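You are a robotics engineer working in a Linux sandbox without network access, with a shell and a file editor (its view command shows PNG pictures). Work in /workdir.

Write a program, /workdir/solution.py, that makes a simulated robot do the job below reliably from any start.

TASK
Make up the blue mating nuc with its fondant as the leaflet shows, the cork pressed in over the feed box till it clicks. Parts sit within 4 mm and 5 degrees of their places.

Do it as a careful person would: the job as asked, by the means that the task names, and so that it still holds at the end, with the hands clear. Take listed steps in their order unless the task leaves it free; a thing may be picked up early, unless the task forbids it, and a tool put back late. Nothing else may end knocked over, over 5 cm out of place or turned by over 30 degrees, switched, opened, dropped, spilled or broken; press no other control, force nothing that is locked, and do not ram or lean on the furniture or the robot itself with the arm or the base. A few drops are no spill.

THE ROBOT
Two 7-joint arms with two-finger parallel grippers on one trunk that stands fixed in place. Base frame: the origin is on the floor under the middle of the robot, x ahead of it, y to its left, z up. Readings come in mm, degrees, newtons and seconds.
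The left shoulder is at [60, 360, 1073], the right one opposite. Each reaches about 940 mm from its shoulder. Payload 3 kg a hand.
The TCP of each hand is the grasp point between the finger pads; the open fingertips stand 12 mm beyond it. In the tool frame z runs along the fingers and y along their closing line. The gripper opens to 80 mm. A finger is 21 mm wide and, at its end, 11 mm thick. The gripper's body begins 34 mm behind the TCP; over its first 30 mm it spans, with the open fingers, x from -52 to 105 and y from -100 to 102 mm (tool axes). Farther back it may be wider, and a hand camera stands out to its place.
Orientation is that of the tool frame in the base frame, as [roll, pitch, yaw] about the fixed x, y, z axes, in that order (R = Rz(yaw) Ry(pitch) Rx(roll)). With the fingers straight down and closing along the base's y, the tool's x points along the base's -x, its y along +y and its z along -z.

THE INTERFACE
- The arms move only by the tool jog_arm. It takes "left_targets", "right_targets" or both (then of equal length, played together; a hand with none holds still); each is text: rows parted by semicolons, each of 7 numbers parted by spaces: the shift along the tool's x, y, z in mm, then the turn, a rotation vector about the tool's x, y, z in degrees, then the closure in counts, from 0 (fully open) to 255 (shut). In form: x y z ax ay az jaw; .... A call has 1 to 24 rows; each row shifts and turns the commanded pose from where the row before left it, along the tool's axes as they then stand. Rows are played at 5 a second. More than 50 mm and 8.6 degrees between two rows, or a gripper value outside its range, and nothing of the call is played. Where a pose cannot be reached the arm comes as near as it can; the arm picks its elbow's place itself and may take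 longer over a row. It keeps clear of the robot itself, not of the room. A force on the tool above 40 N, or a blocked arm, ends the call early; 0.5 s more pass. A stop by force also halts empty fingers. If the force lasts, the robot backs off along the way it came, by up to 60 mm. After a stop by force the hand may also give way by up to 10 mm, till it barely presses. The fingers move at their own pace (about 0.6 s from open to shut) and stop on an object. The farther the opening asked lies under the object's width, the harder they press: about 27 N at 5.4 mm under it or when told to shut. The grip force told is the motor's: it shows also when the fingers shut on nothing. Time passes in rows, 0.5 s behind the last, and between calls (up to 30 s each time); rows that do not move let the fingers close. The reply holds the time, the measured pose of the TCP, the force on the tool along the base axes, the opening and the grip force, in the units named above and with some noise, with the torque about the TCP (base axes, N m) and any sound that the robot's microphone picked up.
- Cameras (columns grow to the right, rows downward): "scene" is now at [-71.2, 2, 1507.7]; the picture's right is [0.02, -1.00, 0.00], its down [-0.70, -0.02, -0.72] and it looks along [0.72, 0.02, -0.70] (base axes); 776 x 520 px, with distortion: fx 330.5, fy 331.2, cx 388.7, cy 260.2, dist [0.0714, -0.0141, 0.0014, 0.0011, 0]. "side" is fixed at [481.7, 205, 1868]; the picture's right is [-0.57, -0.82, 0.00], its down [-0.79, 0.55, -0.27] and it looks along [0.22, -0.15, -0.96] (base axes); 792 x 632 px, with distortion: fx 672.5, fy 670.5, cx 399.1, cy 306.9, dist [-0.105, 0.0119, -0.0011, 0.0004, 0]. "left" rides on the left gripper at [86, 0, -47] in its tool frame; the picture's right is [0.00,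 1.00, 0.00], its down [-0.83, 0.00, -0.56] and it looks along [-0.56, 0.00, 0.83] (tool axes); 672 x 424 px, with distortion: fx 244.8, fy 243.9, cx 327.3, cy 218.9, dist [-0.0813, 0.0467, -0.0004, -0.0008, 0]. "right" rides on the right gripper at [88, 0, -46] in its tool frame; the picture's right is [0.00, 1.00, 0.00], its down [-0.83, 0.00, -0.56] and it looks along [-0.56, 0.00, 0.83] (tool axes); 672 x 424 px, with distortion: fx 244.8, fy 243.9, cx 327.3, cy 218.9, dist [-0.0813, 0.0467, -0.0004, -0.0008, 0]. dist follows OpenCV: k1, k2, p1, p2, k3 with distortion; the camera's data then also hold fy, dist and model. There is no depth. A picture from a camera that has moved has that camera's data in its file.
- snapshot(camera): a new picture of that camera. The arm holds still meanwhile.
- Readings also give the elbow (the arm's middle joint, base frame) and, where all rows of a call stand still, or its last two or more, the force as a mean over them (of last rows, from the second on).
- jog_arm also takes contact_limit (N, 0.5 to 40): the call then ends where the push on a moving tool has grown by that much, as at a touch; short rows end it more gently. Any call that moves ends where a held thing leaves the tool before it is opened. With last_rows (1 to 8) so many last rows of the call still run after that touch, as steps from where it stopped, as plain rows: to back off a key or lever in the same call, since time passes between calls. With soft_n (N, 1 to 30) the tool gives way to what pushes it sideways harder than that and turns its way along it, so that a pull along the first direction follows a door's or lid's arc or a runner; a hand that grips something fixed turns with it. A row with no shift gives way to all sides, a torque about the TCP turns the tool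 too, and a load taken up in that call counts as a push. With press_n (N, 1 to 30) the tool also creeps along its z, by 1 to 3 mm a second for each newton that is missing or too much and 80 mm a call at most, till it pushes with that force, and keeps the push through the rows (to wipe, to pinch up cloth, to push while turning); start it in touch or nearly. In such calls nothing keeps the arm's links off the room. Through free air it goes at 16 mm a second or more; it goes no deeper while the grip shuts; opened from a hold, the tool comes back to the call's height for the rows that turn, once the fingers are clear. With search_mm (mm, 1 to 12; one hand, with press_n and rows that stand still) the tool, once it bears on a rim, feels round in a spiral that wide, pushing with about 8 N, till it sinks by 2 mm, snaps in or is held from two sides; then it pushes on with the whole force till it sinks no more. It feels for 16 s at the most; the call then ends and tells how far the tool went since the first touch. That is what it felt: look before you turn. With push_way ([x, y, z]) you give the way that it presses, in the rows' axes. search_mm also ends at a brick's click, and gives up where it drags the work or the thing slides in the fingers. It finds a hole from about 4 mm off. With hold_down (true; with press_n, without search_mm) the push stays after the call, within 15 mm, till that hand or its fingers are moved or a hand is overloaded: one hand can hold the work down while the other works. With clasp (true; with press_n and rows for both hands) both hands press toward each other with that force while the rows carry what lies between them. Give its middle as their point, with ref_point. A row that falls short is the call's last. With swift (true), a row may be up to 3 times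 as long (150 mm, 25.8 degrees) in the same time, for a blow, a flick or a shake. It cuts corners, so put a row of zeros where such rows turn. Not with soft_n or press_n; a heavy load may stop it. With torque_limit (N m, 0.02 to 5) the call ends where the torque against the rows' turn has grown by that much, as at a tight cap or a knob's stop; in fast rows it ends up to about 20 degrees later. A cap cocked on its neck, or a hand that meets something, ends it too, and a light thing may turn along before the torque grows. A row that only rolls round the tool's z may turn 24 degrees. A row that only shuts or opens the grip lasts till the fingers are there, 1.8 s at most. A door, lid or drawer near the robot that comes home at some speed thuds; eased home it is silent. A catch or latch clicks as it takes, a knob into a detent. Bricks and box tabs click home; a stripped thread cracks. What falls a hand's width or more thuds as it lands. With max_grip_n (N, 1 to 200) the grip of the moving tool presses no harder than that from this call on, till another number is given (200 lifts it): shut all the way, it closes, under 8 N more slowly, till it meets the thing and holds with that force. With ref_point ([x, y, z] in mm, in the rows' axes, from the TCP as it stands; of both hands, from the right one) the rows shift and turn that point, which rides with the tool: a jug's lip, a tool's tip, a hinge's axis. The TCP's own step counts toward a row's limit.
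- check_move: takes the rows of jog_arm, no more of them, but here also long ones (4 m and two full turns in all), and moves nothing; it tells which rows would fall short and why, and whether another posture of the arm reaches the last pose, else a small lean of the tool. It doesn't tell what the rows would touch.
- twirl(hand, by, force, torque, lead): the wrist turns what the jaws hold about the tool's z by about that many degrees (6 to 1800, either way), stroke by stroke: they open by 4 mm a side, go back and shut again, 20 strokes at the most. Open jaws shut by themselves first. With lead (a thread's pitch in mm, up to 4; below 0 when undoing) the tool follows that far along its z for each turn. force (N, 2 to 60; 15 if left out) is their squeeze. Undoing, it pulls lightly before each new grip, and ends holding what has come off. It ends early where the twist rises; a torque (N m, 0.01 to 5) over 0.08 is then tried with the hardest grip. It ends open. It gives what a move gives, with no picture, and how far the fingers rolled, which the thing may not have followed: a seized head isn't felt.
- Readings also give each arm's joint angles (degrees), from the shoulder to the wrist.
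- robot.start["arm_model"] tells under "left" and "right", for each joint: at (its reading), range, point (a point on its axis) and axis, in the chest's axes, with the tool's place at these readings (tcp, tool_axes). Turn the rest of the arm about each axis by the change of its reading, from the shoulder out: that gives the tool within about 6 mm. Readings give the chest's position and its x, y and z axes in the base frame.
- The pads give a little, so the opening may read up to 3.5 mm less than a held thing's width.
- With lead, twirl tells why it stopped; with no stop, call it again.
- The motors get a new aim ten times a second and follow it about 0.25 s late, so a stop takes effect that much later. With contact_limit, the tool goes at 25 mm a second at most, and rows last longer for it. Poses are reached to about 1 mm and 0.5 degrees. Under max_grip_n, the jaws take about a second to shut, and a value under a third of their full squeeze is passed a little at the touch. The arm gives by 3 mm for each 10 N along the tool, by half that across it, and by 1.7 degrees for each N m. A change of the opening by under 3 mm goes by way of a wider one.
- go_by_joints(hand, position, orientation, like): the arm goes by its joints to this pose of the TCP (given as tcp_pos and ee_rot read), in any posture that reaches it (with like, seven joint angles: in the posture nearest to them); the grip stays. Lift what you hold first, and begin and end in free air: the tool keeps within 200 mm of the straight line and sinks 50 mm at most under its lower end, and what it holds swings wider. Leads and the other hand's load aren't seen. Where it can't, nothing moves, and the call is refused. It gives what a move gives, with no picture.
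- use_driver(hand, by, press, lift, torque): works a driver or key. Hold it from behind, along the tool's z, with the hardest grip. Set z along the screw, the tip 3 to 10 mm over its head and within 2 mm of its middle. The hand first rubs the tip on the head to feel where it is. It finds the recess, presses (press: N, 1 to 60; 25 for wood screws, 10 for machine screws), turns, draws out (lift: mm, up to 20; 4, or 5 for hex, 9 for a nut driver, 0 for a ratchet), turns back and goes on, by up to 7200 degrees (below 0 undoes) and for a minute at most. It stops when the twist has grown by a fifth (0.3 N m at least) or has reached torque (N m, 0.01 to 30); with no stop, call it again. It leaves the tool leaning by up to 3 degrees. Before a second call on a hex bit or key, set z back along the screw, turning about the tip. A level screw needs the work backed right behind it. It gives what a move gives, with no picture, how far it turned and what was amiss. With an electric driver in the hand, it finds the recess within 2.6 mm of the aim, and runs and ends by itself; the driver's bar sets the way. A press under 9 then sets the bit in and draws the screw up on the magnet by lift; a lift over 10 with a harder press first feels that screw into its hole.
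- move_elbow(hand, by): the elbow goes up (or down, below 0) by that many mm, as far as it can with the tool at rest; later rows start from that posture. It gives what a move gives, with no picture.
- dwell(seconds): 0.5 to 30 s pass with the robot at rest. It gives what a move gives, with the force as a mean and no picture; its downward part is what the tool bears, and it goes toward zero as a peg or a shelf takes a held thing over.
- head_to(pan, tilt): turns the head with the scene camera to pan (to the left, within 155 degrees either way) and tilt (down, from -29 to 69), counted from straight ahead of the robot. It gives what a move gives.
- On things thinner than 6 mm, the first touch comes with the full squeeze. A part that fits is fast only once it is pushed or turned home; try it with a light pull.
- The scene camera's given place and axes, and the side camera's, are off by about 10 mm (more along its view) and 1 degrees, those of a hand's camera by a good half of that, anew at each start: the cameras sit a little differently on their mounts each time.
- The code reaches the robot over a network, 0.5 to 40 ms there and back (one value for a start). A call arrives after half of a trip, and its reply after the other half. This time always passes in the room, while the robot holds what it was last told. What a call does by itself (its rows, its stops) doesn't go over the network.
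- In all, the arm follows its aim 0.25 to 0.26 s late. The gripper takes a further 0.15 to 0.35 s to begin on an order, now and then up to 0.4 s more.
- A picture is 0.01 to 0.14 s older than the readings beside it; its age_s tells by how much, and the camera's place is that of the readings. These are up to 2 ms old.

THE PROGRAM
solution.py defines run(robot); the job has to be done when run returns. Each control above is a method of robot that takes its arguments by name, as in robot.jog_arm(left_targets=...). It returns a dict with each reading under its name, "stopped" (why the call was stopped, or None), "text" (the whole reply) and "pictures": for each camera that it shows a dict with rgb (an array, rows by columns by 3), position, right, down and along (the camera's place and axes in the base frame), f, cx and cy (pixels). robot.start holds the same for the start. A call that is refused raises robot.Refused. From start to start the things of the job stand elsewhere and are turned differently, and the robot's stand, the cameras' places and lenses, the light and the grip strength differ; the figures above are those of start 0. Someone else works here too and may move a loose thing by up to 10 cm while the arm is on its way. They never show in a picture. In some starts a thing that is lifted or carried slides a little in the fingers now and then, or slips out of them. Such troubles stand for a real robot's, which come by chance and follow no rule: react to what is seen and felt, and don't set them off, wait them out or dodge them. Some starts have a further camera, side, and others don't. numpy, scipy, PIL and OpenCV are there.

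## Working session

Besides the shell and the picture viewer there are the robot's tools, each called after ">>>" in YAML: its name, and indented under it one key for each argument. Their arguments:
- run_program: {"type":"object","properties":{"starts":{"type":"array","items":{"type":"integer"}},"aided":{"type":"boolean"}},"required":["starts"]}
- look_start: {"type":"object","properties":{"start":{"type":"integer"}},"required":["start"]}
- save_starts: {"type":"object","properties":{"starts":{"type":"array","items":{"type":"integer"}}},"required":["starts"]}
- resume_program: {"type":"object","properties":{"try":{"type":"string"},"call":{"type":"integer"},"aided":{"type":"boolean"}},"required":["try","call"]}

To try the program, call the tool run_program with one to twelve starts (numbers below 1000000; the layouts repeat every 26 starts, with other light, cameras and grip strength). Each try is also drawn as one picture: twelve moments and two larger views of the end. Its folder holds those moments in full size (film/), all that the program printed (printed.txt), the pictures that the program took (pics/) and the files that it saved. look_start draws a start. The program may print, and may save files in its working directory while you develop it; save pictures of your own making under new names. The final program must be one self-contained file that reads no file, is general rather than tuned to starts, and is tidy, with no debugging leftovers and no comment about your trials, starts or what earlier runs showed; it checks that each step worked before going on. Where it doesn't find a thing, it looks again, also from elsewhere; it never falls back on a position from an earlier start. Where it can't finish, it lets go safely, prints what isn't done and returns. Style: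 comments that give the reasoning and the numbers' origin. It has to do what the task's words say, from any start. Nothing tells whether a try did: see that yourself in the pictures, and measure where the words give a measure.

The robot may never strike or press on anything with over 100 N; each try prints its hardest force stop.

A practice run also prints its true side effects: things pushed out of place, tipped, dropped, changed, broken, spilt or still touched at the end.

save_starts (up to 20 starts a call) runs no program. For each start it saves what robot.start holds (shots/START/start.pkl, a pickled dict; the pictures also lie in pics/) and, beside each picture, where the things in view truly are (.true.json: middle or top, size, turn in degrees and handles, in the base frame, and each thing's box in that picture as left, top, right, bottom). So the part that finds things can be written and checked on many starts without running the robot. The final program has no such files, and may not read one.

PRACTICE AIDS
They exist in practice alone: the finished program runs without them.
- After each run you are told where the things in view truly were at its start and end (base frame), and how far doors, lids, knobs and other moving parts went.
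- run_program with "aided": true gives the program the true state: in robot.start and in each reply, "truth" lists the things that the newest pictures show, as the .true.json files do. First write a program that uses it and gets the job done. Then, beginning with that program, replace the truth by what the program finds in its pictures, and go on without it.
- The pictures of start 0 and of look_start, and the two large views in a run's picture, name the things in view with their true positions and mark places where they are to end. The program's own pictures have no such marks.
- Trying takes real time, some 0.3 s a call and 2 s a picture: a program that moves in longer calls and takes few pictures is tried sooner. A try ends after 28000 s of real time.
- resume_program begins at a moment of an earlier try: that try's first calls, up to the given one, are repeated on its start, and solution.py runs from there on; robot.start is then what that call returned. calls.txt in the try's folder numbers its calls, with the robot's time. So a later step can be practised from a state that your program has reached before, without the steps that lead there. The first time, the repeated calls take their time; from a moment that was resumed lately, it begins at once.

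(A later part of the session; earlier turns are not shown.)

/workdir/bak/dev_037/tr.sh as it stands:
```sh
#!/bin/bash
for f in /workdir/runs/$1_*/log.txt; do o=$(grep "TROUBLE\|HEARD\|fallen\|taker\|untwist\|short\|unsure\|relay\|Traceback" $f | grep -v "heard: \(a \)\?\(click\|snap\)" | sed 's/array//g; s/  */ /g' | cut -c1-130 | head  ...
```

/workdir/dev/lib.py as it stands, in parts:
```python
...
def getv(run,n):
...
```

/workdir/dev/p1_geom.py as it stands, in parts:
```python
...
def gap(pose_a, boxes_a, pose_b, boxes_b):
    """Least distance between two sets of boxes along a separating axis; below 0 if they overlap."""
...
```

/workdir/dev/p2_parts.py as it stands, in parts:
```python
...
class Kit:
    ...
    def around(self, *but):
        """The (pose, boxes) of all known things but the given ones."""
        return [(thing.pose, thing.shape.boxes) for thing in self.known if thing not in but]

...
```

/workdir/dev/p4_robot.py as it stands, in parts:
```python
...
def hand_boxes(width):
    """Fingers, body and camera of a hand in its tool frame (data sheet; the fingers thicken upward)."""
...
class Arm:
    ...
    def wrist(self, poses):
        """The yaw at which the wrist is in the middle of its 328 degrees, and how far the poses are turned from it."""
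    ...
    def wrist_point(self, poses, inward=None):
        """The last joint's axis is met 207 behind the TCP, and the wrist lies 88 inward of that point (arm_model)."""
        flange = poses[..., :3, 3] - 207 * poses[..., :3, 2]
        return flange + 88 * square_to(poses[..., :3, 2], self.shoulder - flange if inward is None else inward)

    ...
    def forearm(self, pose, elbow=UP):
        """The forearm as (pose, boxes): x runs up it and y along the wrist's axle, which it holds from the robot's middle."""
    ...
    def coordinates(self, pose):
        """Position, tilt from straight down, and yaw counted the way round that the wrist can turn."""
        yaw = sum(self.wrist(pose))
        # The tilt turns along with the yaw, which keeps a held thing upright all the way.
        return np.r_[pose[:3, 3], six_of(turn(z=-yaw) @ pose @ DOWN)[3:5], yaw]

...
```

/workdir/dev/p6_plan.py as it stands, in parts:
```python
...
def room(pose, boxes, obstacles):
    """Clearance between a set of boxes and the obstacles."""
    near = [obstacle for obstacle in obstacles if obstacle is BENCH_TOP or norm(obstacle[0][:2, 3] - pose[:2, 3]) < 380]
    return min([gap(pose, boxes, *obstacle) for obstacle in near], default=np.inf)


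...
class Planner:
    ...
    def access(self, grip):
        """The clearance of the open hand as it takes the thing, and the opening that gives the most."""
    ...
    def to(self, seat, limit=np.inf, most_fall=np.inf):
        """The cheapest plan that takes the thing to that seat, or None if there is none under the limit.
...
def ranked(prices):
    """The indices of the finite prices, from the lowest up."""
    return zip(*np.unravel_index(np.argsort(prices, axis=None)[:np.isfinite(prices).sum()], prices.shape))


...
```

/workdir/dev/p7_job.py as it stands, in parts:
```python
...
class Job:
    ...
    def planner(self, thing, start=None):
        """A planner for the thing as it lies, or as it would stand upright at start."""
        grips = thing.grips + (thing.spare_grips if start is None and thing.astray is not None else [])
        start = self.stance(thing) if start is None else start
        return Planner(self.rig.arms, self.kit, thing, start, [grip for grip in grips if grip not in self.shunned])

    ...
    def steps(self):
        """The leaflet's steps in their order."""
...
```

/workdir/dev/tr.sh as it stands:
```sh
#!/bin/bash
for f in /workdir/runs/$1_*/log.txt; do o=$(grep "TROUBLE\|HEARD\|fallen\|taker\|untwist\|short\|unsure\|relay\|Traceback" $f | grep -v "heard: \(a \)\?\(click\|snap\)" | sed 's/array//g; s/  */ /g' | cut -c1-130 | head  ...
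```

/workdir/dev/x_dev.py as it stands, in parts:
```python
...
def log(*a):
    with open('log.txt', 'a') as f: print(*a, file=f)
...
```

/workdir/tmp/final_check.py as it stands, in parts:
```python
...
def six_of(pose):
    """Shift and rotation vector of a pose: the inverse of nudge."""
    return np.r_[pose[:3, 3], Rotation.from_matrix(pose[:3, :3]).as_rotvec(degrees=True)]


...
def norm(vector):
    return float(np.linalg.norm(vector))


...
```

```bash
cd /workdir; bash dev/tr.sh 051 | cut -c1-170 | head -60; echo; sed -n '/STEP entrance/,/STEP feed/p' runs/051_start252/log.txt | grep -v "  found [^vsqe]\|  at " | cut -c1-200 | head -90
```

```text
== /workdir/runs/051_start242/log.txt
TROUBLE roof the part slipped out t 606.8
 fallen (([827.9, 203.3, 767.8]), ([ 0.8, 0.5, 100. ])) 0.77
 fallen (([827.4, 203.2, 768.6]), ([ -0.3, 0.1, 100. ])) 0.85
== /workdir/runs/051_start247/log.txt
TROUBLE feed box the feed box is not where it was t 247.9
== /workdir/runs/051_start249/log.txt
TROUBLE comb frame the arm was stopped t 500.3
 fallen (([645.4, 152.2, 827.6]), ([ 29.7, -6.9, -95.2])) 0.76
 fallen (([643.7, 160.7, 812.6]), ([ -1.7, 0.6, 100. ])) 0.75
TROUBLE comb frame no hand gets at the comb frame t 537.4
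 fallen (([645.7, 147.6, 811.4]), ([-29. , -0. , -95.7])) 0.86
 fallen (([643.9, 148. , 817.6]), ([ 30.3, -0. , -95.3])) 0.65
TROUBLE comb frame the fingers missed it t 625.0
 fallen (([650.6, 147.5, 811.6]), ([ 29.4, 0.2, -95.6])) 0.85
 fallen (([650.6, 148.1, 817.5]), ([-30.5, -1.4, -95.2])) 0.55
TROUBLE comb frame no hand gets at the comb frame t 656.0
 fallen (([644.6, 149. , 817.3]), ([-29.4, -0.5, -95.6])) 0.84
 fallen (([651.7, 148.5, 817.6]), ([ 29.7, 0.1, -95.5])) 0.72
TROUBLE comb frame no hand gets at the comb frame t 718.0
 fallen (([646.2, 148.9, 817.2]), ([29.9, -0.6, 95.4])) 0.81
== /workdir/runs/051_start250/log.txt
TROUBLE feed box the feed box is not where it was t 230.5
TROUBLE inner cover the part slipped out t 544.1
 fallen (([655.8, 54.4, 871.3]), ([ -0.6, 0.1, 100. ])) 0.84
 fallen (([655.5, 53.7, 870.6]), ([ 0.2, -0.1, 100. ])) 0.87
== /workdir/runs/051_start252/log.txt
TROUBLE vent screen no hand gets at the vent screen t 129.1
TROUBLE vent screen no hand gets at the vent screen t 175.4
TROUBLE vent screen no hand gets at the vent screen t 222.5
 fallen (([547.5, 147.6, 777. ]), ([-32.6, 94.1, -8.9])) 0.6
 fallen (([ 535.1, -316.5, 773.6]), ([-3.5, -2.3, 99.9])) 0.32
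 fallen (([505.3, 117.5, 777.5]), ([ 1. , 100. , -0.6])) 0.16
 unsure 0.0
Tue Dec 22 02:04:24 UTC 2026

STEP entrance gate t 41.6
 plan left [882.   90.4 846.4   0.  -30.  -19.1] open 19 price 10.3
   [v2]
  see slotted block [ 0.1  0.7 -0.3] 0.87
   [v3]
  see slotted block [-0.3 -0.3  0.2] 0.82
 grip 2.6 3 21.5 [-0.1, -0.5, -0.2]
 held [ 0.6 -0.1 -0.1  0.  -0.1  0.2] 0.97
  see nuc [ 0.  -0.1  0. ] 0.9
   [v4]
  down 19.3 [-0.  -0.5 19. ] [0.7, 1.0, 1.0] 2.6
  fits [60  3 19 14]
 placed [-0.6 -1.5 -0.2  0.   0.  -0. ] 0.6
   [v5]
STEP vent screen t 96.3
 plan left [863.3  38.1 842.4  -0.  -30.  -19.2] open 19 price 7.1
   [v6]
  see slotted block [ 0.3  0.3 -0.1] 0.94
   [v7]
  see slotted block [-0.4 -0.3  0.1] 0.92
 grip 2.3 3 20.5 [-0.7, -0.4, -0.3]
 held [ 0.2 -0.3 -0.5  0.   0.2  0.4] 0.91
  see slotted block [-0.2 -0.1 -0. ] 0.95
   [v8]
  STOP left row 8 (left hand): the force on the tool changed by as much [881.3  90.7 841.9] goal [881.7  89.2 839.1] [-0.6, 0.2, 0.3]
  down 0.0 [-0.9  0.4 -0.2] [-0.6, 0.2, 0.3] 2.3
  fits [95 46 43 34]
 placed [ 1.9  0.3  0.2 -0.1  0.2 -1.1] 0.95
   [v9]
TROUBLE vent screen no hand gets at the vent screen t 129.1
  found queen excluder [886.8  88.6  70.9] 0.73
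  found slotted block [869.5  37.8  70.8] 1.05
  found vent screen [851.4 -14.6  70.7] 0.68
   [v10]
 plan left [860.4  97.9 842.9  -0.  -25.  -19.1] open 19 price 4.8
   [v11]
  see slotted block [-0.5  0.6  0.1] 0.9
   [v12]
  see slotted block [-0.2 -0.1 -0. ] 0.95
 grip 2.4 3 20.8 [-0.8, 0.3, -0.2]
 held [-0.5 -0.2 -0.3  0.  -0.6  0.3] 0.93
  see slotted block [-0.1 -0.1 -0.1] 0.94
   [v13]
  STOP left row 9 (left hand): the force on the tool changed by as much [859.9  99.  843.1] goal [860.6  99.1 840.3] [0.0, -0.2, 0.4]
  down 0.0 [ 0.4 -0.3  0.9] [0.0, -0.2, 0.4] 2.4
  fits [90 47 44 34]
 placed [ 2.   0.6  0.4 -0.1  0.2 -1.3] 0.91
   [v14]
TROUBLE vent screen no hand gets at the vent screen t 175.4
  found queen excluder [886.6  88.9  70.9] 0.8
  found slotted block [869.4  37.5  70.9] 1.03
  found vent screen [851.3 -14.8  70.8] 0.7
   [v15]
 plan left [860.1  97.8 842.9   0.  -25.  -19.1] open 19 price 4.8
   [v16]
  see slotted block [-0.1  0.5  0. ] 0.87
   [v17]
  see slotted block [-0.4  0.1 -0. ] 0.86
 grip 2.4 3 20.6 [0.3, 0.0, 0.3]
 held [ 0.1 -0.1  0.1 -0.  -0.4  0.3] 0.93
  see slotted block [-0.  -0.3 -0.1] 0.95
   [v18]
  STOP left row 8 (left hand): the force on the tool changed by as much [860.9  97.7 843.5] goal [861.   98.4 841.2] [-0.6, 0.5, 0.8]
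  down 0.0 [-0.5 -1.   0.6] [-0.6, 0.5, 0.8] 2.4
  fits [93 43 45 33]
 placed [ 1.8 -0.3  0.2 -0.1  0.2 -1.3] 0.94
   [v19]
TROUBLE vent screen no hand gets at the vent screen t 222.5
  found queen excluder [887.8  88.5  70.9] 0.73
  found slotted block [869.3  37.6  70.8] 1.05
   [v20]
  fallen (array([547.5, 147.6, 777. ]), array([-32.6,  94.1,  -8.9])) 0.6
  fallen (array([ 535.1, -316.5,  773.6]), array([-3.5, -2.3, 99.9])) 0.32
  fits [70  7  2  1]
  fallen (array([505.3, 117.5, 777.5]), array([  1. , 100. ,  -0.6])) 0.16
  fits [58  0  1  0]
   [v21]
  fits [0 0 0 0]
  unsure 0.0
  fits [52  2  0  0]
 placed [-0.8  1.3  0.3  0.   0.   0.2] 0.52
   [v22]
STEP queen excluder t 315.9
 plan left [861.3  97.5 842.9  -0.  -25.  -19.2] open 19 price 4.9
   [v23]
  see slotted block [-0.6  0.1  0. ] 0.88
   [v24]
  see slotted block [ 0.1  0.2 -0. ] 0.81
 grip 2.5 3 21.2 [-0.6, 0.0, 0.1]
 held [-0.3 -0.1 -0.3 -0.  -0.7  0.4] 0.96
```

```bash
cd /workdir; grep -n "TROUBLE comb frame the arm was stopped" -B32 -A45 runs/051_start249/log.txt | grep -v "  found [^nc]" | cut -c1-210
```

```text
219-   [v41]
220-STEP comb frame t 436.9
221- plan left [637.9 372.7 856.    0.    0.   -6. ] open 28 price 6.4
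222-  at left 442.9 [638. 373. 987.   0.   0.  -6.] [ 26.  12. -28. 118.   7.  52. -12.]
223-   [v42]
224-  see comb frame [-1.   0.8 -0.3] 0.95
225-   [v43]
226-  see comb frame [ 0.  -0.1  0. ] 0.98
227- grip 19.2 20 28.7 [0.2, -0.7, -0.4]
228-  at left 459.3 [ 646.  132.  972.    0.    0. -179.] [  24.   19.   -3.  107.    1.   53. -158.]
229-  at right 460.5 [ 651.  -61. 1002.   -0.  -30.   91.] [ 23.  19.  -2. 106.  38.  50. -94.]
230- held [-0.8  0.2 -0.7 -0.3 -0.1  0. ] 0.87
231-  see nuc [-0.1 -0.  -0. ] 0.79
232-   [v44]
233-  down 16.4 [-0.1 -0.1 16.7] [-0.2, 0.3, 0.1] 19.2
234-  fits [97 62 32 29]
235- placed [-0.1 -0.5 -0.   0.1  0.2 -0.1] 0.97
236-   [v45]
237-STEP comb frame t 474.3
238- plan left [642.6 417.1 856.    0.    0.   -5.9] open 36 price 4.0
239-  at left 480.4 [643. 417. 987.   0.   0.  -6.] [ 28.  14. -35. 117.  10.  52. -18.]
240-   [v46]
241-  see comb frame [-0.3  0.6 -0.4] 0.96
242-   [v47]
243-  see comb frame [-0.   0.   0.1] 1.0
244- grip 19.4 20 29.2 [0.4, -0.2, 0.9]
245-  at left 490.6 [645. 165. 972.   0.   0.   1.] [ 44.  20. -27. 110.  11.  53.  13.]
246-  at right 491.7 [ 650.  -31. 1002.    0.  -30.   91.] [ 24.  21.  -0. 104.  38.  49. -92.]
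247- held [-0.5 -0.1  7.  -0.3  0.1  0.3] 0.83
248-  see nuc [-0.3 -0.   0. ] 0.85
249-   [v48]
250-  STOP left row 3 (left hand): the held thing left the tool [645.  163.8 878.7] goal [644.6 164.1 879. ] [0.1, -0.2, -0.4]
251:TROUBLE comb frame the arm was stopped t 500.3
252-  at left 508.1 [ 654.  280. 1112.   -0.   34. -180.] [  29.   -6.  -22.  131.  -17.   21. -159.]
253-  at right 511.9 [ 654. -280. 1112.    0.   34.  180.] [  19.   -5.  -12.  131.  -13.   21. -162.]
254-  found nuc [647.1  74.7 -88.5] 0.73
259-  found cork [ 596.4 -326.     0. ] 0.85
260-   [v49]
261-  fallen (array([645.4, 152.2, 827.6]), array([ 29.7,  -6.9, -95.2])) 0.76
262-  at right 528.7 [ 620. -660. 1060.    0.    0.   90.] [  -2.   18.  -29.   99.   10.   66. -124.]
263-  at left 530.6 [ 626.  152.  980.    0.   25. -180.] [  39.    9.  -20.  130.  -18.   18. -143.]
264-  at left 534.0 [ 645.  145. 1013.    0.    0.  -90.] [ 40.  17. -22. 106.   8.  58. -75.]
265-  at left 537.4 [ 652.  152. 1013.    0.    0.   -0.] [ 52.  20. -36. 105.  14.  59.  11.]
266-  fallen (array([643.7, 160.7, 812.6]), array([ -1.7,   0.6, 100. ])) 0.75
267-  fits [83 73 60 63]
268-   [v50]
269-TROUBLE comb frame no hand gets at the comb frame t 537.4
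270-  at left 566.8 [ 654.  280. 1112.   -0.   34. -180.] [  38.   -6.  -30.  131.  -18.   22. -158.]
271-  elbow [  38.   -6.  -30.  131.  -18.   22. -158.]
272-  elbow [  38.   -6.  -30.  131.  -18.   22. -158.]
273-  at right 571.8 [ 654. -280. 1112.    0.   34.  180.] [  20.   -6.  -12.  131.  -15.   21. -160.]
274-  found nuc [647.4  74.7 -88.5] 0.73
279-  found cork [ 596.7 -325.8    0. ] 0.77
280-   [v51]
281-  fallen (array([645.7, 147.6, 811.4]), array([-29. ,  -0. , -95.7])) 0.86
282-  at right 586.8 [ 620. -660. 1060.    0.    0.   90.] [  -5.   17.  -26.  100.    8.   65. -123.]
283-  at left 588.7 [ 627.  148.  961.    0.   25. -180.] [  48.   12.  -27.  130.  -14.   15. -145.]
284-  at left 592.1 [646. 141. 993.   0.   0. -90.] [ 51.  20. -33. 107.  13.  56. -78.]
285-  at left 595.4 [653. 148. 993.   0.   0.  -0.] [ 62.  25. -48. 106.  21.  58.   6.]
286-  fallen (array([643.9, 148. , 817.6]), array([ 30.3,  -0. , -95.3])) 0.65
287-  fits [28 71 60 60]
288-   [v52]
289- plan left [ 643.4  160.6  875.5   -1.1   -0.3 -178.6] open 28.0 price 15.0
290-  at left 617.8 [ 643.  160. 1005.   -1.   -0. -179.] [  40.   16.  -22.  108.    6.   57. -163.]
291-   [v53]
292-  see comb frame [-0.5  1.6 -0.1] 0.76
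293-   [v54]
294-  see comb frame [-0.3  2.1 -0.4] 0.59
295- grip 0.1 20.0 22.7 [-0.6, 0.4, -0.9]
296-TROUBLE comb frame the fingers missed it t 625.0
```

```bash
cd /workdir; grep -n "^cal\|found nuc\|see nuc" runs/051_start249/log.txt | cut -c1-120 | head -24; grep -n "HEARD" runs/051_start249/log.txt | cut -c1-250 | head; grep -E " (49[0-9]|50[0-9])\.[0-9] s" runs/051_start249/calls.txt; cat dev/p3_vision.py | sed -n 1,340p
```

```text
12:cal [646.9  78.7 740.    0.    0.  -88.6] [array([ 0.1,  0.9, -4.5, -0.5,  0.2,  0.4]), array([ 3.8, -3. , -6.7, -0.3
13:  found nuc [646.5  78.8 -88.5] 0.82
42:  see nuc [ 0.4 -0.3  0.1] 0.82
78:  see nuc [-0.3  0.6 -0. ] 0.83
96:  see nuc [-0.1 -0.  -0. ] 0.84
116:  see nuc [-0.1  0.3  0.1] 0.83
133:  see nuc [-0.   0.1 -0. ] 0.78
158:  see nuc [0.1 0.1 0. ] 0.78
195:  see nuc [ 0.2 -0.6  0. ] 0.84
214:  see nuc [ 0.2  0.1 -0. ] 0.81
231:  see nuc [-0.1 -0.  -0. ] 0.79
248:  see nuc [-0.3 -0.   0. ] 0.85
254:  found nuc [647.1  74.7 -88.5] 0.73
274:  found nuc [647.4  74.7 -88.5] 0.73
299:  found nuc [647.3  74.8 -88.4] 0.73
319:  found nuc [647.4  74.7 -88.5] 0.73
339:  found nuc [647.4  74.7 -88.5] 0.73
358:  found nuc [647.4  74.7 -88.5] 0.78
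376:  found nuc [647.2  74.8 -88.4] 0.7
394:  found nuc [647.2  74.5 -88.5] 0.76
412:  found nuc [647.3  74.5 -88.5] 0.78
298 490.6 s jog_arm
299 491.7 s jog_arm
300 491.8 s snapshot
301 491.8 s snapshot
302 493.5 s jog_arm
303 495.3 s jog_arm
304 499.2 s jog_arm
305 500.3 s jog_arm
306 501.4 s jog_arm
307 507.0 s jog_arm
308 508.1 s jog_arm
309 508.1 s snapshot
# ---------------------------------------------------------------------------
# Pictures, and fitting shapes to their edges
# ---------------------------------------------------------------------------
def sample(image, pixels):
    """Bilinear values of an image at an array of (column, row) places."""
    count = pixels.size // 2
    grid = np.zeros((count // 200 + 1, 200, 2), np.float32)  # remap takes no very long rows
    grid.reshape(-1, 2)[:count] = pixels.reshape(-1, 2)
    values = cv2.remap(image, grid, None, cv2.INTER_LINEAR, borderMode=cv2.BORDER_REPLICATE)
    return values.reshape(-1, *image.shape[2:])[:count].reshape(pixels.shape[:-1] + image.shape[2:])


def directions(image, blur):
    """Edge directions as (cos, sin) of their double angle, faded out under a slope of 0.03 a pixel."""
    smooth = cv2.GaussianBlur(image, (0, 0), 0.7)
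    gx, gy = (np.atleast_3d(cv2.Sobel(smooth, cv2.CV_32F, *order, scale=0.125)) for order in ((1, 0), (0, 1)))
    xx, yy, xy = (gx * gx).mean(2), (gy * gy).mean(2), (gx * gy).mean(2)
    return cv2.GaussianBlur(np.dstack([xx - yy, 2 * xy]) / (xx + yy + 0.03 ** 2)[..., None], (0, 0), blur)


class Camera:
    """What is learnt about a hand camera: its mounting error, and the colour that it gives the grey bench."""

    def __init__(self):
        self.error = np.eye(4)
        self.grey = None


class View:
    """One picture of a hand camera; screens are the (pose, boxes) of the hands that block the sight."""

    def __init__(self, picture, camera, screens):
        self.camera, self.screens = camera, screens
        self.told = shift(*picture["position"])
        axes = np.array([picture["right"], picture["down"], picture["along"]], float).T
        self.told[:3, :3] = Rotation.from_matrix(axes).as_matrix()
        self.focal = np.array([picture["f"], picture.get("fy", picture["f"])], float)
        self.middle = np.array([picture["cx"], picture["cy"]], float)
        self.dist = np.array(picture.get("dist", np.zeros(5)), float)
        self.rgb = np.asarray(picture["rgb"], np.float32)
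        self.size = np.array(self.rgb.shape[1::-1])
        self.maps = {}

    @property
    def pose(self):
        return self.told @ self.camera.error

    def project(self, points, pose=None):
        """Pixels of base points. Points behind or far beside the camera land off the picture."""
        back = inverse(self.pose if pose is None else pose)
        local = back[:3, :3] @ np.reshape(points, (-1, 3)).T + back[:3, 3:]
        x, y = np.clip(local[:2] / np.maximum(local[2], 1.0), -3, 3)
        k1, k2, p1, p2, k3 = self.dist
        r2 = x * x + y * y
        capped = np.minimum(r2, 3.0)  # the lens polynomial holds only out to the picture's corners
        radial = 1 + capped * (k1 + capped * (k2 + capped * k3)) + 2 * p1 * y + 2 * p2 * x
        pixels = np.empty((len(x), 2))
        pixels[:, 0] = (x * radial + p2 * r2) * self.focal[0] + self.middle[0]
        pixels[:, 1] = (y * radial + p1 * r2) * self.focal[1] + self.middle[1]
        return pixels.reshape(*np.shape(points)[:-1], 2)

    def within(self, pixels, margin=4):
        column, row = pixels[..., 0], pixels[..., 1]
        return (column > margin) & (row > margin) & (column < self.size[0] - 1 - margin) & (row < self.size[1] - 1 - margin)

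    def sees(self, points, others=()):
        """Which base points are in the picture, clear of the hands and of the other things."""
        seen = self.within(self.project(points))
        eye = self.pose[:3, 3]
        for pose, boxes in self.screens:
            seen[seen] = ~hidden(eye, points[seen], pose, boxes, grow=1.5)
        for pose, boxes in others:
            seen[seen] = ~hidden(eye, points[seen], pose, boxes, grow=-0.2)
        return seen

    def outline(self, shape, pose, others=()):
        """Indices of the shape's edge points that this view would show at that pose."""
        return np.flatnonzero(self.sees(apply(pose, shape.points), [(pose, shape.boxes), *others]))

    def bench_colour(self):
        """The commonest colour on the bench's plane."""
        grid = np.array(list(itertools.product(range(560, 1000, 20), range(-500, 500, 20), [TABLE])))
        colours = sample(cv2.GaussianBlur(self.rgb, (0, 0), 1.5), self.project(grid[self.sees(grid)]))
        logs = np.log(colours + 1)
        # Across the bench the light varies by about 5 % in cast and 35 % in brightness; the white roof is twice as bright.
        looks = np.c_[(logs[:, ::2] - logs[:, 1:2]) / 0.05, logs[:, 1] / 0.35]
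        alike = np.linalg.norm(looks[:, None] - looks, axis=2) < 1
        return np.median(colours[alike[alike.sum(1).argmax()]], 0)

    def tint(self, colour):
        """1 where the picture has that colour, else 0."""
        if colour not in self.maps:
            hsv = cv2.cvtColor(cv2.GaussianBlur(self.rgb, (0, 0), 0.7) / self.camera.grey, cv2.COLOR_RGB2HSV)
            self.maps[colour] = np.zeros(hsv.shape[:2], np.float32)
            for low, high in np.reshape(colour, (-1, 3, 2)).transpose(0, 2, 1):
                hsv[..., 0] = low[0] + (hsv[..., 0] - low[0]) % 360
                self.maps[colour][((hsv >= low) & (hsv <= high)).all(2)] = 1
        return self.maps[colour]

    def values(self, image, points):
        """What an image of this view holds at base points; 0 outside it."""
        pixels = self.project(points)
        return sample(image, pixels) * self.within(pixels, 0)

    def without(self, image, things):
        """A copy of an image of this view with those things and the hand's own fingers blanked out."""
        image, (hand, boxes) = image.copy(), self.screens[0]
        hulls = [apply(thing.pose, FRAME.points if thing.shape is FRAME else corners([thing.shape.bounds])) for thing in things]
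        for hull in hulls + [apply(hand, corners([finger])) for finger in boxes[:8]]:
            cv2.fillConvexPoly(image, cv2.convexHull(self.project(hull).round().astype(np.int32)), 0)
        return image

    def grain(self, blur):
        """The picture's edge directions. Logarithms make them the same in dim and bright light."""
        if blur not in self.maps:
            self.maps[blur] = directions(np.log(self.rgb + 15), blur)
        return self.maps[blur]

    def agreement(self, shape, some, poses, grain):
        """For each pose, how well the grain runs along some edge points of the shape (-1 to 1)."""
        pixels = self.project(apply_all(poses, shape.points[some]))
        along = self.project(apply_all(poses, shape.points[some] + shape.ways[some])) - pixels
        tx, ty = along[..., 0], along[..., 1]
        field = sample(grain, pixels)
        score = ((ty * ty - tx * tx) * field[..., 0] - 2 * tx * ty * field[..., 1]) / (tx * tx + ty * ty + 1e-9)
        # An edge counts only if one of its faces is turned to the camera.
        eyes = (self.pose[:3, 3] - poses[:, None, :3, 3]) @ poses[:, :3, :3]
        facing = ((eyes - shape.points[some]) * shape.outs[some] > 0).any(2)
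        return (score * facing * self.within(pixels)).sum(1) / (facing.sum(1) + 1)

    def edges(self, points, ways, reach):
        """Look across each edge point for a colour step within reach pixels.

        Gives which points have one, and for those the step's pixel and the edge's normal.
        """
        pixels = self.project(points)
        along = self.project(points + ways) - pixels
        along /= np.linalg.norm(along, axis=1, keepdims=True) + 1e-9
        normal = along[:, ::-1] * [1, -1]
        steps = np.arange(-reach - 1, reach + 1.01, 0.5)
        line = pixels[:, None] + normal[:, None] * steps[:, None]
        colour = sum(sample(self.rgb, line + k * along[:, None]) for k in (-1, 0, 1)) / 3
        slope = np.linalg.norm(colour[:, 2:] - colour[:, :-2], axis=2)
        before, here, after = slope[:, :-2], slope[:, 1:-1], slope[:, 2:]
        offsets = steps[2:-2]
        # 4 grey levels a pixel lies above the cameras' grain; near steps count more than far ones.
        worth = np.sqrt(here) * np.exp(-(offsets / reach) ** 2) * ((here >= before) & (here > after) & (here > 4))
        rows, best = np.arange(len(points)), worth.argmax(1)
        found = worth[rows, best] > 0
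        a, b, c = before[rows, best], here[rows, best], after[rows, best]
        offset = offsets[best] + 0.25 * (a - c) / np.minimum(a - 2 * b + c, -1e-6)
        return found, (pixels + normal * offset[:, None])[found], normal[found]


def spread(pose, frame, ranges):
    """All poses on a grid round pose; ranges maps a freedom of frame (0 to 5) to its values."""
    local = inverse(frame) @ pose
    grid = np.zeros((int(np.prod([len(v) for v in ranges.values()])), 6))
    grid[:, list(ranges)] = list(itertools.product(*ranges.values()))
    return frame @ poses_of(Rotation.from_rotvec(grid[:, 3:], degrees=True), grid[:, :3]) @ local


def sweep(views, shape, pose, frame, ranges, blur, others=()):
    """The pose of the grid whose edges agree best with the views."""
    poses = spread(pose, frame, ranges)
    total = np.zeros(len(poses))
    for view in views:
        shown = view.outline(shape, pose, others)
        if len(shown):
            few = shown[::len(shown) // 150 + 1]
            total += len(shown) * view.agreement(shape, few, poses, view.grain(blur))
    return poses[total.argmax()] if total.any() else pose


def matches(view, shape, pose, reach, others=()):
    """Edge points of the shape that are found in the view, their pixels and normals; and how many were sought."""
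    shown = view.outline(shape, pose, others)
    if not len(shown):
        return np.zeros((0, 3)), np.zeros((0, 2)), np.zeros((0, 2)), 0
    found, pixels, normals = view.edges(apply(pose, shape.points[shown]), shape.ways[shown] @ pose[:3, :3].T, reach)
    return shape.points[shown][found], pixels, normals, len(shown)


def solve(misses, start, sigma, noise):
    """Gauss-Newton on pixel misses with Cauchy weights and a prior of sigma round zero."""
    x = start.copy()
    free = np.flatnonzero(sigma > 0)
    base = misses(x)
    slopes = np.array([(misses(x + 0.01 * np.eye(len(x))[k]) - base) / 0.01 for k in free]).T
    for _ in range(6):
        miss = base + slopes @ (x - start)[free]
        # Neighbouring points err together, so each counts as a quarter of a measurement.
        weight = 0.25 / (noise ** 2 + miss ** 2)
        stiff = (slopes.T * weight) @ slopes + np.diag(sigma[free] ** -2.0)
        x[free] -= np.linalg.solve(stiff, slopes.T @ (weight * miss) + x[free] / sigma[free] ** 2)
    return x


def refine(views, shape, pose, frame, sigma, others=(), reaches=(3, 2, 1.5, 1.5), first=None):
    """Fit the pose to the views' edges, moving it in frame with a prior of sigma (6 numbers).

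    The fit begins at first, if given, while the prior stays centred on pose.
    """
    local = inverse(frame) @ pose
    x = np.zeros(6) if first is None else six_of(inverse(frame) @ first @ inverse(local))
    for reach in reaches:
        seen = [(view, *matches(view, shape, frame @ nudge(x) @ local, reach, others)) for view in views]

        def misses(six):
            moved = frame @ nudge(six) @ local
            return np.concatenate([((view.project(apply(moved, points)) - pixels) * normals).sum(1)
                                   for view, points, pixels, normals, _ in seen])

        x = solve(misses, x, np.array(sigma, float), reach / 5)
    return frame @ nudge(x) @ local


def support(views, shape, pose, others=()):
    """The share of the shape's visible edge points that have an edge within 0.8 pixels."""
    hits = sought = 0
    for view in views:
        points, pixels, normals, count = matches(view, shape, pose, 1.5, others)
        hits += np.sum(np.abs(((view.project(apply(pose, points)) - pixels) * normals).sum(1)) < 0.8)
        sought += count
    return hits / max(sought, 12)


def calibrate(views, shape, pose):
    """Find the cameras' mounting errors together with the pose of a shape that stands on the table.

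    Each view is first fitted by itself, since the errors (about 6 mm and 0.6 degrees)
    put the edges further off than they can be matched in one go.
    """
    cameras = list(dict.fromkeys(view.camera for view in views))
    own = []
    for view in views:
        alone = sweep([view], shape, pose, pose, {0: span(21, 3), 1: span(21, 3), 2: span(8, 4), 5: span(3, 1.5)}, 2.0)
        own.append(refine([view], shape, alone, alone, [9, 9, 9, 2, 2, 2], reaches=(5, 4, 3, 2, 1.5)))
    x = np.zeros(6 + 6 * len(cameras))
    sigma = np.array([30, 30, 0, 0, 0, 10] + [8, 8, 8, 1, 1, 1] * len(cameras), float)
    for noise in (5, 2, 0.6, 0.3, 0.3):
        seen = [(view, *matches(view, shape, alone, 1.5)) for view, alone in zip(views, own)]

        def misses(every):
            errors = {camera: nudge(six) for camera, six in zip(cameras, every[6:].reshape(-1, 6))}
            moved = pose @ nudge(every[:6])
            return np.concatenate([
                ((view.project(apply(moved, points), view.told @ errors[view.camera]) - pixels) * normals).sum(1)
                for view, points, pixels, normals, _ in seen])

        x = solve(misses, x, sigma, noise)
        if noise < 1:
            own = [pose @ nudge(x[:6])] * len(views)
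            for camera, six in zip(cameras, x[6:].reshape(-1, 6)):
                camera.error = nudge(six)
    return own[0]


def tints(views, thing, pose, others):
    """For each point of the thing's core that is in sight, whether it has the thing's colour."""
    core = apply(pose, thing.shape.core)
    return np.concatenate([view.values(view.tint(thing.colour), core)[view.sees(core, others)] for view in views])


def credit(views, thing, pose, others):
    """How well the views bear out the thing at that pose, by its edges and its colour (0 to 1)."""
    shown = tints(views, thing, pose, others)
    # With under a sixth of it in sight a thing counts as less and less seen.
    colour = shown.sum() / max(len(shown), len(thing.shape.core) / 6)
    return min(1.0, colour / 0.8) * support(views, thing.shape, pose, others)


def proposals(view, tint, thing, rest, count):
    """The likeliest poses of the thing on the part of the bench that the arms reach.

    tint marks its colour in the view; rest is its pose but for place and heading.
    """
    shape = thing.shape
    # No hand gets at a side that is beyond x = 930, and behind that stands the leaflet, whose drawings look like the parts.
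    grid = np.array(list(itertools.product(np.arange(500, 930 + shape.size[1] / 2, 6), span(720, 6), [0.0])))
    core = apply(rest, shape.core[np.linspace(0, len(shape.core) - 1, 24).astype(int)])
    # First by colour alone, with the points spun round so that the heading does not matter.
    spun = np.array([apply(turn(z=137.5 * k), point) for k, point in enumerate(core)])
    share = view.values(tint, grid[:, None] + spun).mean(1)
    grid, share = grid[share > 0.08], share[share > 0.08]
    # The same colour all round speaks for something larger, such as the leaflet.
    top = apply(rest, shape.middle)
    ring = np.array([apply(turn(z=angle), [0.75 * norm(shape.size), 0, top[2]]) for angle in range(0, 360, 30)])
    alone = 1 - 0.9 * view.values(tint, grid[:, None] + ring).mean(1)
    best = np.argsort(-share * alone)[:1200]
    grid, alone = grid[best], alone[best]
    # Then for each heading, in steps that move a corner by 10 mm.
    found = np.zeros((0, 5))
    for yaw in np.arange(0, 360 / len(thing.twins), min(10.0, np.degrees(20 / norm(shape.size[:2])))):
        share = view.values(tint, grid[:, None] + apply(turn(z=yaw), core)).mean(1)
        found = np.vstack([found, np.c_[share * alone, grid, np.full(len(grid), yaw)][share > 0.45]])
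    if not len(found):
        return []
    found = found[np.argsort(-found[:, 0])[:5000]]
    poses = poses_of(Rotation.from_euler("z", found[:, 4:], degrees=True), found[:, 1:4]) @ rest
    # Last by the edges that show from half of all sides, blurred by half a step of the grid.
    eyes = [top + [250 * x, 250 * y, 400] for x in (-1, 1) for y in (-1, 1)]
    hid = sum(hidden(eye, apply(rest, shape.points), rest, shape.boxes, grow=-0.2).astype(int) for eye in eyes)
    shown = np.flatnonzero(hid <= 2)
    blur = float(np.clip(round(3 * view.focal[0] / (view.pose[2, 3] - top[2])), 2, 6))
    grain = view.grain(blur) / 2 + directions(tint, blur)  # the outline of its colour tells the most
    score = found[:, 0] * view.agreement(shape, shown[::len(shown) // 90 + 1], poses, grain)
    chosen = []
    while len(chosen) < count and score.max() > 0:
        best = score.argmax()
        chosen.append(poses[best])
        score[(np.linalg.norm(found[:, 1:3] - found[best, 1:3], axis=1) < 16)
              & (np.abs(wrap((found[:, 4] - found[best, 4]) * len(thing.twins))) < 30 * len(thing.twins))] = 0
    return chosen


def fit_resting(views, thing, pose, others, reach=4.0):
    """Fit a thing that rests within about reach mm of pose."""
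    shape = thing.shape
    frame = shift(*pose[:3, 3]) @ turn(z=heading(pose))
    swing = 0.0 if shape is CORK else min(6.0, np.degrees(2 * reach / norm(shape.size[:2])))
    lean = 2.0 if shape.thin else 0.0  # a plate leans that far in its slot
    ranges = {0: span(reach, reach / 3), 1: span(reach, reach / 3), 4: np.unique([-lean, 0, lean]),
              5: np.unique(np.linspace(-swing, swing, 5))}
    first = sweep(views, shape, pose, frame, ranges, 1.2, others)
    return refine(views, shape, first, frame, [3, 3, 0, 0, lean / 2, swing], others)


def fit_in_berth(views, thing, berth, others):
    """Fit a plate that stands in a slot, or a frame that hangs in a notch: it can only slide along it and lean."""
    lean = 2.0 if thing.shape.thin else 0.0
    first = sweep(views, thing.shape, berth, berth, {1: span(9, 1.5), 4: np.unique([-lean, 0, lean])}, 1.2, others)
    fits = [refine(views, thing.shape, berth, berth, [0.7, 4, 0, 0, lean, 0.3], others, first=pose)
            for pose in (first, berth @ turn(y=lean), berth @ turn(y=-lean))]
    # Thin things have few edges to place them by, so the middle of the berth is preferred.
    return max(fits, key=lambda pose: credit(views, thing, pose, others) - norm((pose - berth)[:3, 3]) / 60)
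```

```bash
cd /workdir; export OMP_NUM_THREADS=1; cat > tmp/a252.py <<'E'
exec(open('dev/lib.py').read())
exec(open('dev/p7_job.py').read())
class R: start={f'{s}_{k}':v for s in('left','right') for k,v in (('tcp_pos',[650,280*(1 if s=='left' else -1),1000]),('ee_rot',[180,0,180]))}
for run,n in (('051_start252',10),('051_start252',15)):
    V,kit,th=getv(run,n)
    job=Job(R); job.kit=kit
    step=list(job.steps())[1]
    p=job.planner(kit.vent)
    print(six_of(kit.vent.pose),six_of(kit.excluder.pose),six_of(kit.block.pose),p.to(step.entry))
    k=0
    for a,g in ranked(p.prices):
        arm,grip=p.arms[a],p.grips[g]
        c=p.access(grip)
        take=p.start@grip.take
        if c[0]>-3:
            obs={t.name:round(gap(take,hand_boxes(max(c[1],11)),t.pose,t.shape.boxes),1) for t in kit.known if t is not kit.vent and norm((t.pose-take)[:2,3])<330}
            print(arm.side,arm.coordinates(take).round(),round(p.prices[a,g],1),np.round(c,1),round(room(*arm.forearm(take),kit.around(kit.vent)),1),{k:v for k,v in obs.items() if v<12})
            k+=1
            if k>25:break
    print(np.isfinite(p.prices).sum(1))
E
python3 tmp/a252.py; for r in $(ls -d runs/0[34]*_start* | awk -F'start' '$2%26==18'); do echo $r; [ -f $r/log.txt ] && sed -n '/STEP vent/,/STEP queen/p' $r/log.txt | grep " plan\|TROUBLE"; done
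```

```text
[851.38 -14.61 746.03  -0.91   1.28  70.75] [886.91  88.73 746.03  -1.93   2.72  70.89] [869.51  37.79 740.03   0.     0.    70.82] None
left [833.  -8. 804.   0. -35. -19.] 5.2 [0 0] -14.8 {'nuc': -36.6, 'queen excluder': 9.5}
left [832.  -8. 803.  -0. -40. -19.] 5.2 [0 0] -35.9 {'nuc': -39.7, 'queen excluder': 9.3}
left [843. -12. 803.   0. -45. -19.] 5.3 [0 0] -42.8 {'nuc': -30.2, 'queen excluder': 8.9}
left [844. -12. 803.  -0. -40. -19.] 5.4 [0 0] -36.2 {'nuc': -28.1, 'queen excluder': 9.2}
left [843. -12. 802.  -0. -50. -19.] 5.5 [0 0] -54.8 {'nuc': -36.1, 'queen excluder': 8.6}
left [822.  -4. 804.   0. -30. -19.] 5.5 [0 0] 3.2 {'nuc': -41.9, 'queen excluder': 10.0}
left [ 833.   -8.  804.   -0.   35. -199.] 5.6 [0 0] -14.8 {'nuc': -19.8, 'queen excluder': 9.5}
left [ 843.  -12.  803.    0.   45. -199.] 5.6 [0 0] -42.8 {'nuc': -25.7, 'queen excluder': 8.9}
left [ 832.   -8.  803.    0.   40. -199.] 5.6 [0 0] -35.9 {'nuc': -25.9, 'queen excluder': 9.3}
left [832.  -8. 803.   0. -45. -19.] 5.8 [0 0] -13.9 {'nuc': -41.8, 'queen excluder': 9.2}
left [ 844.  -12.  803.    0.   40. -199.] 5.8 [0 0] -36.2 {'nuc': -16.2, 'queen excluder': 9.2}
left [ 843.  -12.  802.    0.   50. -199.] 5.8 [0 0] -54.8 {'nuc': -36.1, 'queen excluder': 8.6}
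left [ 822.   -4.  804.   -0.   30. -199.] 5.9 [0 0] 3.2 {'nuc': -21.5, 'queen excluder': 10.0}
left [845. -12. 804.   0. -35. -19.] 6.0 [0 0] -13.2 {'nuc': -25.0, 'queen excluder': 9.4}
left [821.  -4. 804.   0. -35. -19.] 6.0 [0 0] -19.4 {'nuc': -46.9, 'queen excluder': 10.0}
left [834.  -9. 804.   0. -30. -19.] 6.1 [0 0] 7.2 {'nuc': -32.2, 'queen excluder': 9.7}
left [ 832.   -8.  803.    0.   45. -199.] 6.1 [0 0] -13.9 {'nuc': -32.2, 'queen excluder': 9.2}
left [831.  -7. 802.   0. -50. -19.] 6.2 [0 0] -61.1 {'nuc': -42.8, 'queen excluder': 9.1}
left [ 845.  -12.  804.   -0.   35. -199.] 6.4 [0 0] -13.2 {'nuc': -9.0, 'queen excluder': 9.4}
left [ 821.   -4.  804.    0.   35. -199.] 6.4 [0 0] -19.4 {'nuc': -29.5, 'queen excluder': 10.0}
left [823.  -5. 805.  -0. -25. -19.] 6.5 [0 0] 23.9 {'nuc': -33.8, 'queen excluder': 10.1}
left [820.  -4. 803.   0. -40. -19.] 6.5 [0 0] -27.5 {'nuc': -50.9, 'queen excluder': 9.9}
left [ 834.   -9.  804.    0.   30. -199.] 6.5 [0 0] 7.2 {'nuc': -11.3, 'queen excluder': 9.7}
left [ 831.   -7.  802.    0.   50. -199.] 6.5 [0 0] -61.1 {'nuc': -36.1, 'queen excluder': 9.1}
left [846. -13. 804.   0. -30. -19.] 6.8 [0 0] 7.2 {'nuc': -20.8, 'queen excluder': 9.7}
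left [ 820.   -4.  803.    0.   40. -199.] 6.9 [0 0] -27.5 {'nuc': -36.7, 'queen excluder': 9.9}
[98 80]
[851.28 -14.82 746.03  -1.12   1.58  70.82] [886.66  88.62 746.03  -2.54   3.57  70.87] [869.41  37.55 740.03   0.     0.    70.86] None
left [833.  -8. 804.   0. -35. -19.] 5.2 [0 0] -15.1 {'nuc': -36.7, 'queen excluder': 10.8}
left [832.  -8. 803.   0. -40. -19.] 5.2 [0 0] -36.0 {'nuc': -39.9, 'queen excluder': 10.6}
left [843. -12. 803.   0. -45. -19.] 5.3 [0 0] -42.7 {'nuc': -30.4, 'queen excluder': 10.0}
left [844. -12. 803.  -0. -40. -19.] 5.4 [0 0] -36.4 {'nuc': -28.3, 'queen excluder': 10.4}
left [843. -12. 802.   0. -50. -19.] 5.5 [0 0] -55.3 {'nuc': -36.1, 'queen excluder': 9.7}
left [822.  -5. 804.   0. -30. -19.] 5.5 [0 0] 3.0 {'nuc': -41.8, 'queen excluder': 11.5}
left [ 833.   -8.  804.   -0.   35. -199.] 5.6 [0 0] -15.1 {'nuc': -19.8, 'queen excluder': 10.8}
left [ 843.  -12.  803.   -0.   45. -199.] 5.6 [0 0] -42.7 {'nuc': -25.7, 'queen excluder': 10.0}
left [ 832.   -8.  803.   -0.   40. -199.] 5.6 [0 0] -36.0 {'nuc': -26.0, 'queen excluder': 10.6}
left [831.  -8. 803.  -0. -45. -19.] 5.8 [0 0] -13.9 {'nuc': -42.0, 'queen excluder': 10.4}
left [ 844.  -12.  803.    0.   40. -199.] 5.8 [0 0] -36.4 {'nuc': -16.2, 'queen excluder': 10.4}
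left [ 843.  -12.  802.    0.   50. -199.] 5.8 [0 0] -55.3 {'nuc': -36.1, 'queen excluder': 9.7}
left [ 822.   -5.  804.    0.   30. -199.] 5.9 [0 0] 3.0 {'nuc': -21.6, 'queen excluder': 11.5}
left [845. -13. 804.   0. -35. -19.] 6.0 [0 0] -13.4 {'nuc': -25.1, 'queen excluder': 10.7}
left [821.  -4. 804.  -0. -35. -19.] 6.0 [0 0] -19.6 {'nuc': -46.8, 'queen excluder': 11.4}
left [834.  -9. 804.   0. -30. -19.] 6.1 [0 0] 7.0 {'nuc': -32.4, 'queen excluder': 11.1}
left [ 831.   -8.  803.    0.   45. -199.] 6.1 [0 0] -13.9 {'nuc': -32.3, 'queen excluder': 10.4}
left [831.  -8. 802.   0. -50. -19.] 6.2 [0 0] -61.2 {'nuc': -43.0, 'queen excluder': 10.2}
left [ 845.  -13.  804.    0.   35. -199.] 6.4 [0 0] -13.4 {'nuc': -9.0, 'queen excluder': 10.7}
left [ 821.   -4.  804.    0.   35. -199.] 6.4 [0 0] -19.6 {'nuc': -29.6, 'queen excluder': 11.4}
left [823.  -5. 805.  -0. -25. -19.] 6.5 [0 0] 23.8 {'nuc': -34.0, 'queen excluder': 11.6}
left [ 834.   -9.  804.   -0.   30. -199.] 6.5 [0 0] 7.0 {'nuc': -11.3, 'queen excluder': 11.1}
left [820.  -4. 803.  -0. -40. -19.] 6.5 [0 0] -27.4 {'nuc': -50.8, 'queen excluder': 11.4}
left [ 831.   -8.  802.    0.   50. -199.] 6.5 [0 0] -61.2 {'nuc': -36.1, 'queen excluder': 10.2}
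left [ 820.   -4.  803.    0.   40. -199.] 6.8 [0 0] -27.4 {'nuc': -36.8, 'queen excluder': 11.4}
left [846. -13. 804.  -0. -30. -19.] 6.8 [0 0] 7.0 {'nuc': -20.9, 'queen excluder': 11.1}
[98 82]
runs/038_start200
runs/042_start226
 plan left [ 841.7   46.7  842.7   -0.    25.  -199. ] open 19 price 7.0
 plan left [ 845.5  -12.5  811.7    0.    25.  -198.8] open 19 price 18.2
```

```bash
cd /workdir; export OMP_NUM_THREADS=1; python3 - <<'E'
import glob,re,numpy as np
d=[]
for f in glob.glob('runs/04*/log.txt')+glob.glob('runs/05*/log.txt'):
    L=open(f).read().splitlines()
    c=[l for l in L if l.startswith('cal ')]
    n=[l for l in L if 'found nuc' in l]
    if c and n:
        a=np.array(c[-1].split('[')[1].split(']')[0].split(),float)[[0,1,5]]
        b=np.array(n[0].split('[')[1].split(']')[0].split(),float)
        d.append(np.hypot(*(a-b)[:2])+abs((a[2]-b[2]+90)%180-90)*np.pi/180*142)
d=np.array(d);print(len(d),np.percentile(d,[50,90,99,100]))
E
grep -n "def apart" -A6 dev/p1_geom.py; grep -n "core" dev/p1_geom.py
```

```text
71 [0.70710678 1.88491791 2.8109386  3.32433482]
169:    def apart(self, one, two):
170-        """How far its worst corner goes from one pose to the other."""
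171-        points = corners([self.bounds])
172-        return np.linalg.norm(apply(one, points) - apply(two, points), axis=1).max()
173-
174-    def contains(self, points):
175-        inside = (points[:, None] > self.boxes[:, 0]) & (points[:, None] < self.boxes[:, 1])
142:        core = [point for block in solid or plain
144:        self.core = np.array(core)[np.argsort(np.arange(len(core)) * 0.618 % 1)[:90]]  # an even scatter
```

```bash
cd /workdir; export OMP_NUM_THREADS=1; cat > tmp/a252b.py <<'E'
exec(open('dev/lib.py').read())
exec(open('dev/p7_job.py').read())
class R: start={f'{s}_{k}':v for s in('left','right') for k,v in (('tcp_pos',[650,280*(1 if s=='left' else -1),1000]),('ee_rot',[180,0,180]))}
for run,n in (('051_start252',10),):
    V,kit,th=getv(run,n)
    job=Job(R); job.kit=kit
    step=list(job.steps())[1]
    p=job.planner(kit.vent)
    print(six_of(kit.nuc.pose))
    rows=[]
    for arm in p.arms:
      for grip in p.grips:
        take=p.start@grip.take
        st=norm(arm.wrist_point(take)-arm.shoulder)
        if st>725: continue
        h=room(take,hand_boxes(11),kit.around(kit.vent)); fa=room(*arm.forearm(take),kit.around(kit.vent))
        if h>-3 and fa>-5: print(arm.side,arm.coordinates(take).round(),'stretch',round(st),'roll',round(arm.wrist(take)[1]),'hand',round(h,1),'fore',round(fa,1),np.round(p.access(grip),1),'self',round(gap(take,hand_boxes(19),p.start,kit.vent.shape.boxes),1))
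E
python3 tmp/a252b.py; cat tmp/t_all.py
```

```text
[660.74  21.59 740.     0.     0.   -87.37]
left [ 868.  -21.  804.   -0.   35. -199.] stretch 719 roll -125 hand 9.5 fore -0.3 [0 0] self -2.5
left [868. -21. 804.   0. -35. -19.] stretch 719 roll 55 hand -1.8 fore -0.3 [0 0] self -0.8
left [ 868.  -21.  811.   -0.   35. -199.] stretch 718 roll -125 hand 9.9 fore 5.6 [ 9 19] self 3.3
left [868. -21. 811.   0. -35. -19.] stretch 718 roll 55 hand -1.8 fore 5.6 [0 0] self 6.2
left [ 858.  -17.  804.    0.   30. -199.] stretch 715 roll -126 hand 9.2 fore 15.6 [ 9 19] self 7.3
left [ 858.  -17.  812.   -0.   25. -199.] stretch 725 roll -126 hand 10.4 fore 32.5 [ 9 19] self 8.0
left [ 858.  -17.  811.    0.   30. -199.] stretch 714 roll -126 hand 10.1 fore 21.4 [ 9 19] self 8.0
left [ 857.  -16.  811.    0.   35. -199.] stretch 705 roll -125 hand 3.5 fore -3.7 [ 3.5 19. ] self 8.0
left [858. -17. 812.   0. -25. -19.] stretch 725 roll 54 hand 0.9 fore 32.5 [ 0.9 19. ] self 8.0
left [ 847.  -13.  805.   -0.   25. -199.] stretch 713 roll -126 hand 7.5 fore 27.1 [ 7.5 19. ] self 8.0
left [ 846.  -13.  804.   -0.   30. -199.] stretch 703 roll -126 hand -1.1 fore 7.2 [0 0] self 8.0
left [ 848.  -13.  812.    0.   20. -199.] stretch 725 roll -127 hand 10.6 fore 48.9 [ 9 19] self 8.0
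left [ 847.  -13.  812.   -0.   25. -199.] stretch 712 roll -126 hand 10.2 fore 34.1 [ 9 19] self 8.0
left [ 846.  -13.  811.   -0.   30. -199.] stretch 702 roll -126 hand 2.3 fore 14.1 [ 2.3 19. ] self 8.0
left [ 836.   -9.  805.    0.   20. -199.] stretch 713 roll -126 hand 4.5 fore 41.8 [ 4.5 19. ] self 8.0
left [ 836.   -9.  812.    0.   20. -199.] stretch 712 roll -126 hand 6.7 fore 48.8 [ 6.7 19. ] self 8.0
left [ 835.   -9.  812.   -0.   25. -199.] stretch 700 roll -126 hand -0.4 fore 32.7 [0 0] self 8.0
left [ 825.   -5.  806.   -0.   15. -199.] stretch 715 roll -127 hand 0.4 fore 56.6 [ 0.4 19. ] self 8.0
left [ 825.   -5.  813.   -0.   15. -199.] stretch 714 roll -127 hand 2.1 fore 63.6 [ 2.1 19. ] self 8.0
right [858. -17. 804.   0.  30. 161.] stretch 722 roll 71 hand 9.2 fore 5.8 [ 9 19] self 7.3
right [858. -17. 811.   0.  30. 161.] stretch 721 roll 71 hand 10.1 fore 9.5 [ 9 19] self 8.0
right [857. -16. 811.   0.  35. 161.] stretch 713 roll 67 hand 3.5 fore -4.5 [ 3.5 19. ] self 8.0
right [847. -13. 805.   0.  25. 161.] stretch 721 roll 73 hand 7.5 fore 19.9 [ 7.5 19. ] self 8.0
right [846. -13. 804.   0.  30. 161.] stretch 713 roll 70 hand -1.1 fore 4.6 [0 0] self 8.0
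right [847. -13. 812.   0.  25. 161.] stretch 720 roll 73 hand 10.2 fore 26.4 [ 9 19] self 8.0
right [846. -13. 811.   0.  30. 161.] stretch 712 roll 70 hand 2.3 fore 9.7 [ 2.3 19. ] self 8.0
right [836.  -9. 805.   0.  20. 161.] stretch 722 roll 76 hand 4.5 fore 37.3 [ 4.5 19. ] self 8.0
right [836.  -9. 812.   0.  20. 161.] stretch 721 roll 76 hand 6.7 fore 43.9 [ 6.7 19. ] self 8.0
right [835.  -9. 812.   0.  25. 161.] stretch 712 roll 73 hand -0.4 fore 20.9 [0 0] self 8.0
right [825.  -5. 806.   0.  15. 161.] stretch 724 roll 79 hand 0.4 fore 54.9 [ 0.4 19. ] self 8.0
right [825.  -5. 813.   0.  15. 161.] stretch 723 roll 79 hand 2.1 fore 61.5 [ 2.1 19. ] self 8.0
import sys,re
exec(open('dev/lib.py').read())
exec(open('dev/p7_job.py').read())
newf=Arm.forearm
def oldf(self,pose,elbow=UP):
    fr,b=newf(self,pose,elbow)
    if self.sign>0: fr=fr@np.diag([1.,-1,-1,1])
    return fr,b
runs={}
for p in sorted(glob.glob('runs/0[34]*/v001_stock.pkl')):
    d=p.split('/')[1]; runs[int(d.split('start')[1])%26]=d
class R: start={f'{s}_{k}':v for s in('left','right') for k,v in (('tcp_pos',[650,280*(1 if s=='left' else -1),1000]),('ee_rot',[180,0,180]))}
for L in range(int(sys.argv[1]),26,2):
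    V,kit,th=getv(runs[L]+'/../'+runs[L] if 0 else runs[L],1)
    job=Job(R); job.kit=kit; out=[]
    for step in job.steps():
        t=step.thing
        if t.placed or t.pose is None: continue
        res=[]
        for f in (oldf,newf):
            Arm.forearm=f
            plan=job.planner(t).to(step.entry,60)
            Arm.forearm=newf
            if plan:
                g=min(room(*plan.arm.forearm(job.stance(t)@plan.grip.take),kit.around(t)),room(*plan.arm.forearm(step.entry@plan.twin@plan.grip.hold),kit.around(t)))
                res.append((plan.arm.side[0],round(plan.price,1),round(g)))
            else: res.append(None)
        if res[0]!=res[1] or res[1] is None or res[1][1]>11 or res[1][2]<25: out.append(f'{t.name}:{res[0]}->{res[1] if res[0]!=res[1] else "="}')
        t.pose,t.base=step.seat,step.host
    print(L,runs[L],' '.join(out).replace("'",""),flush=True)
```

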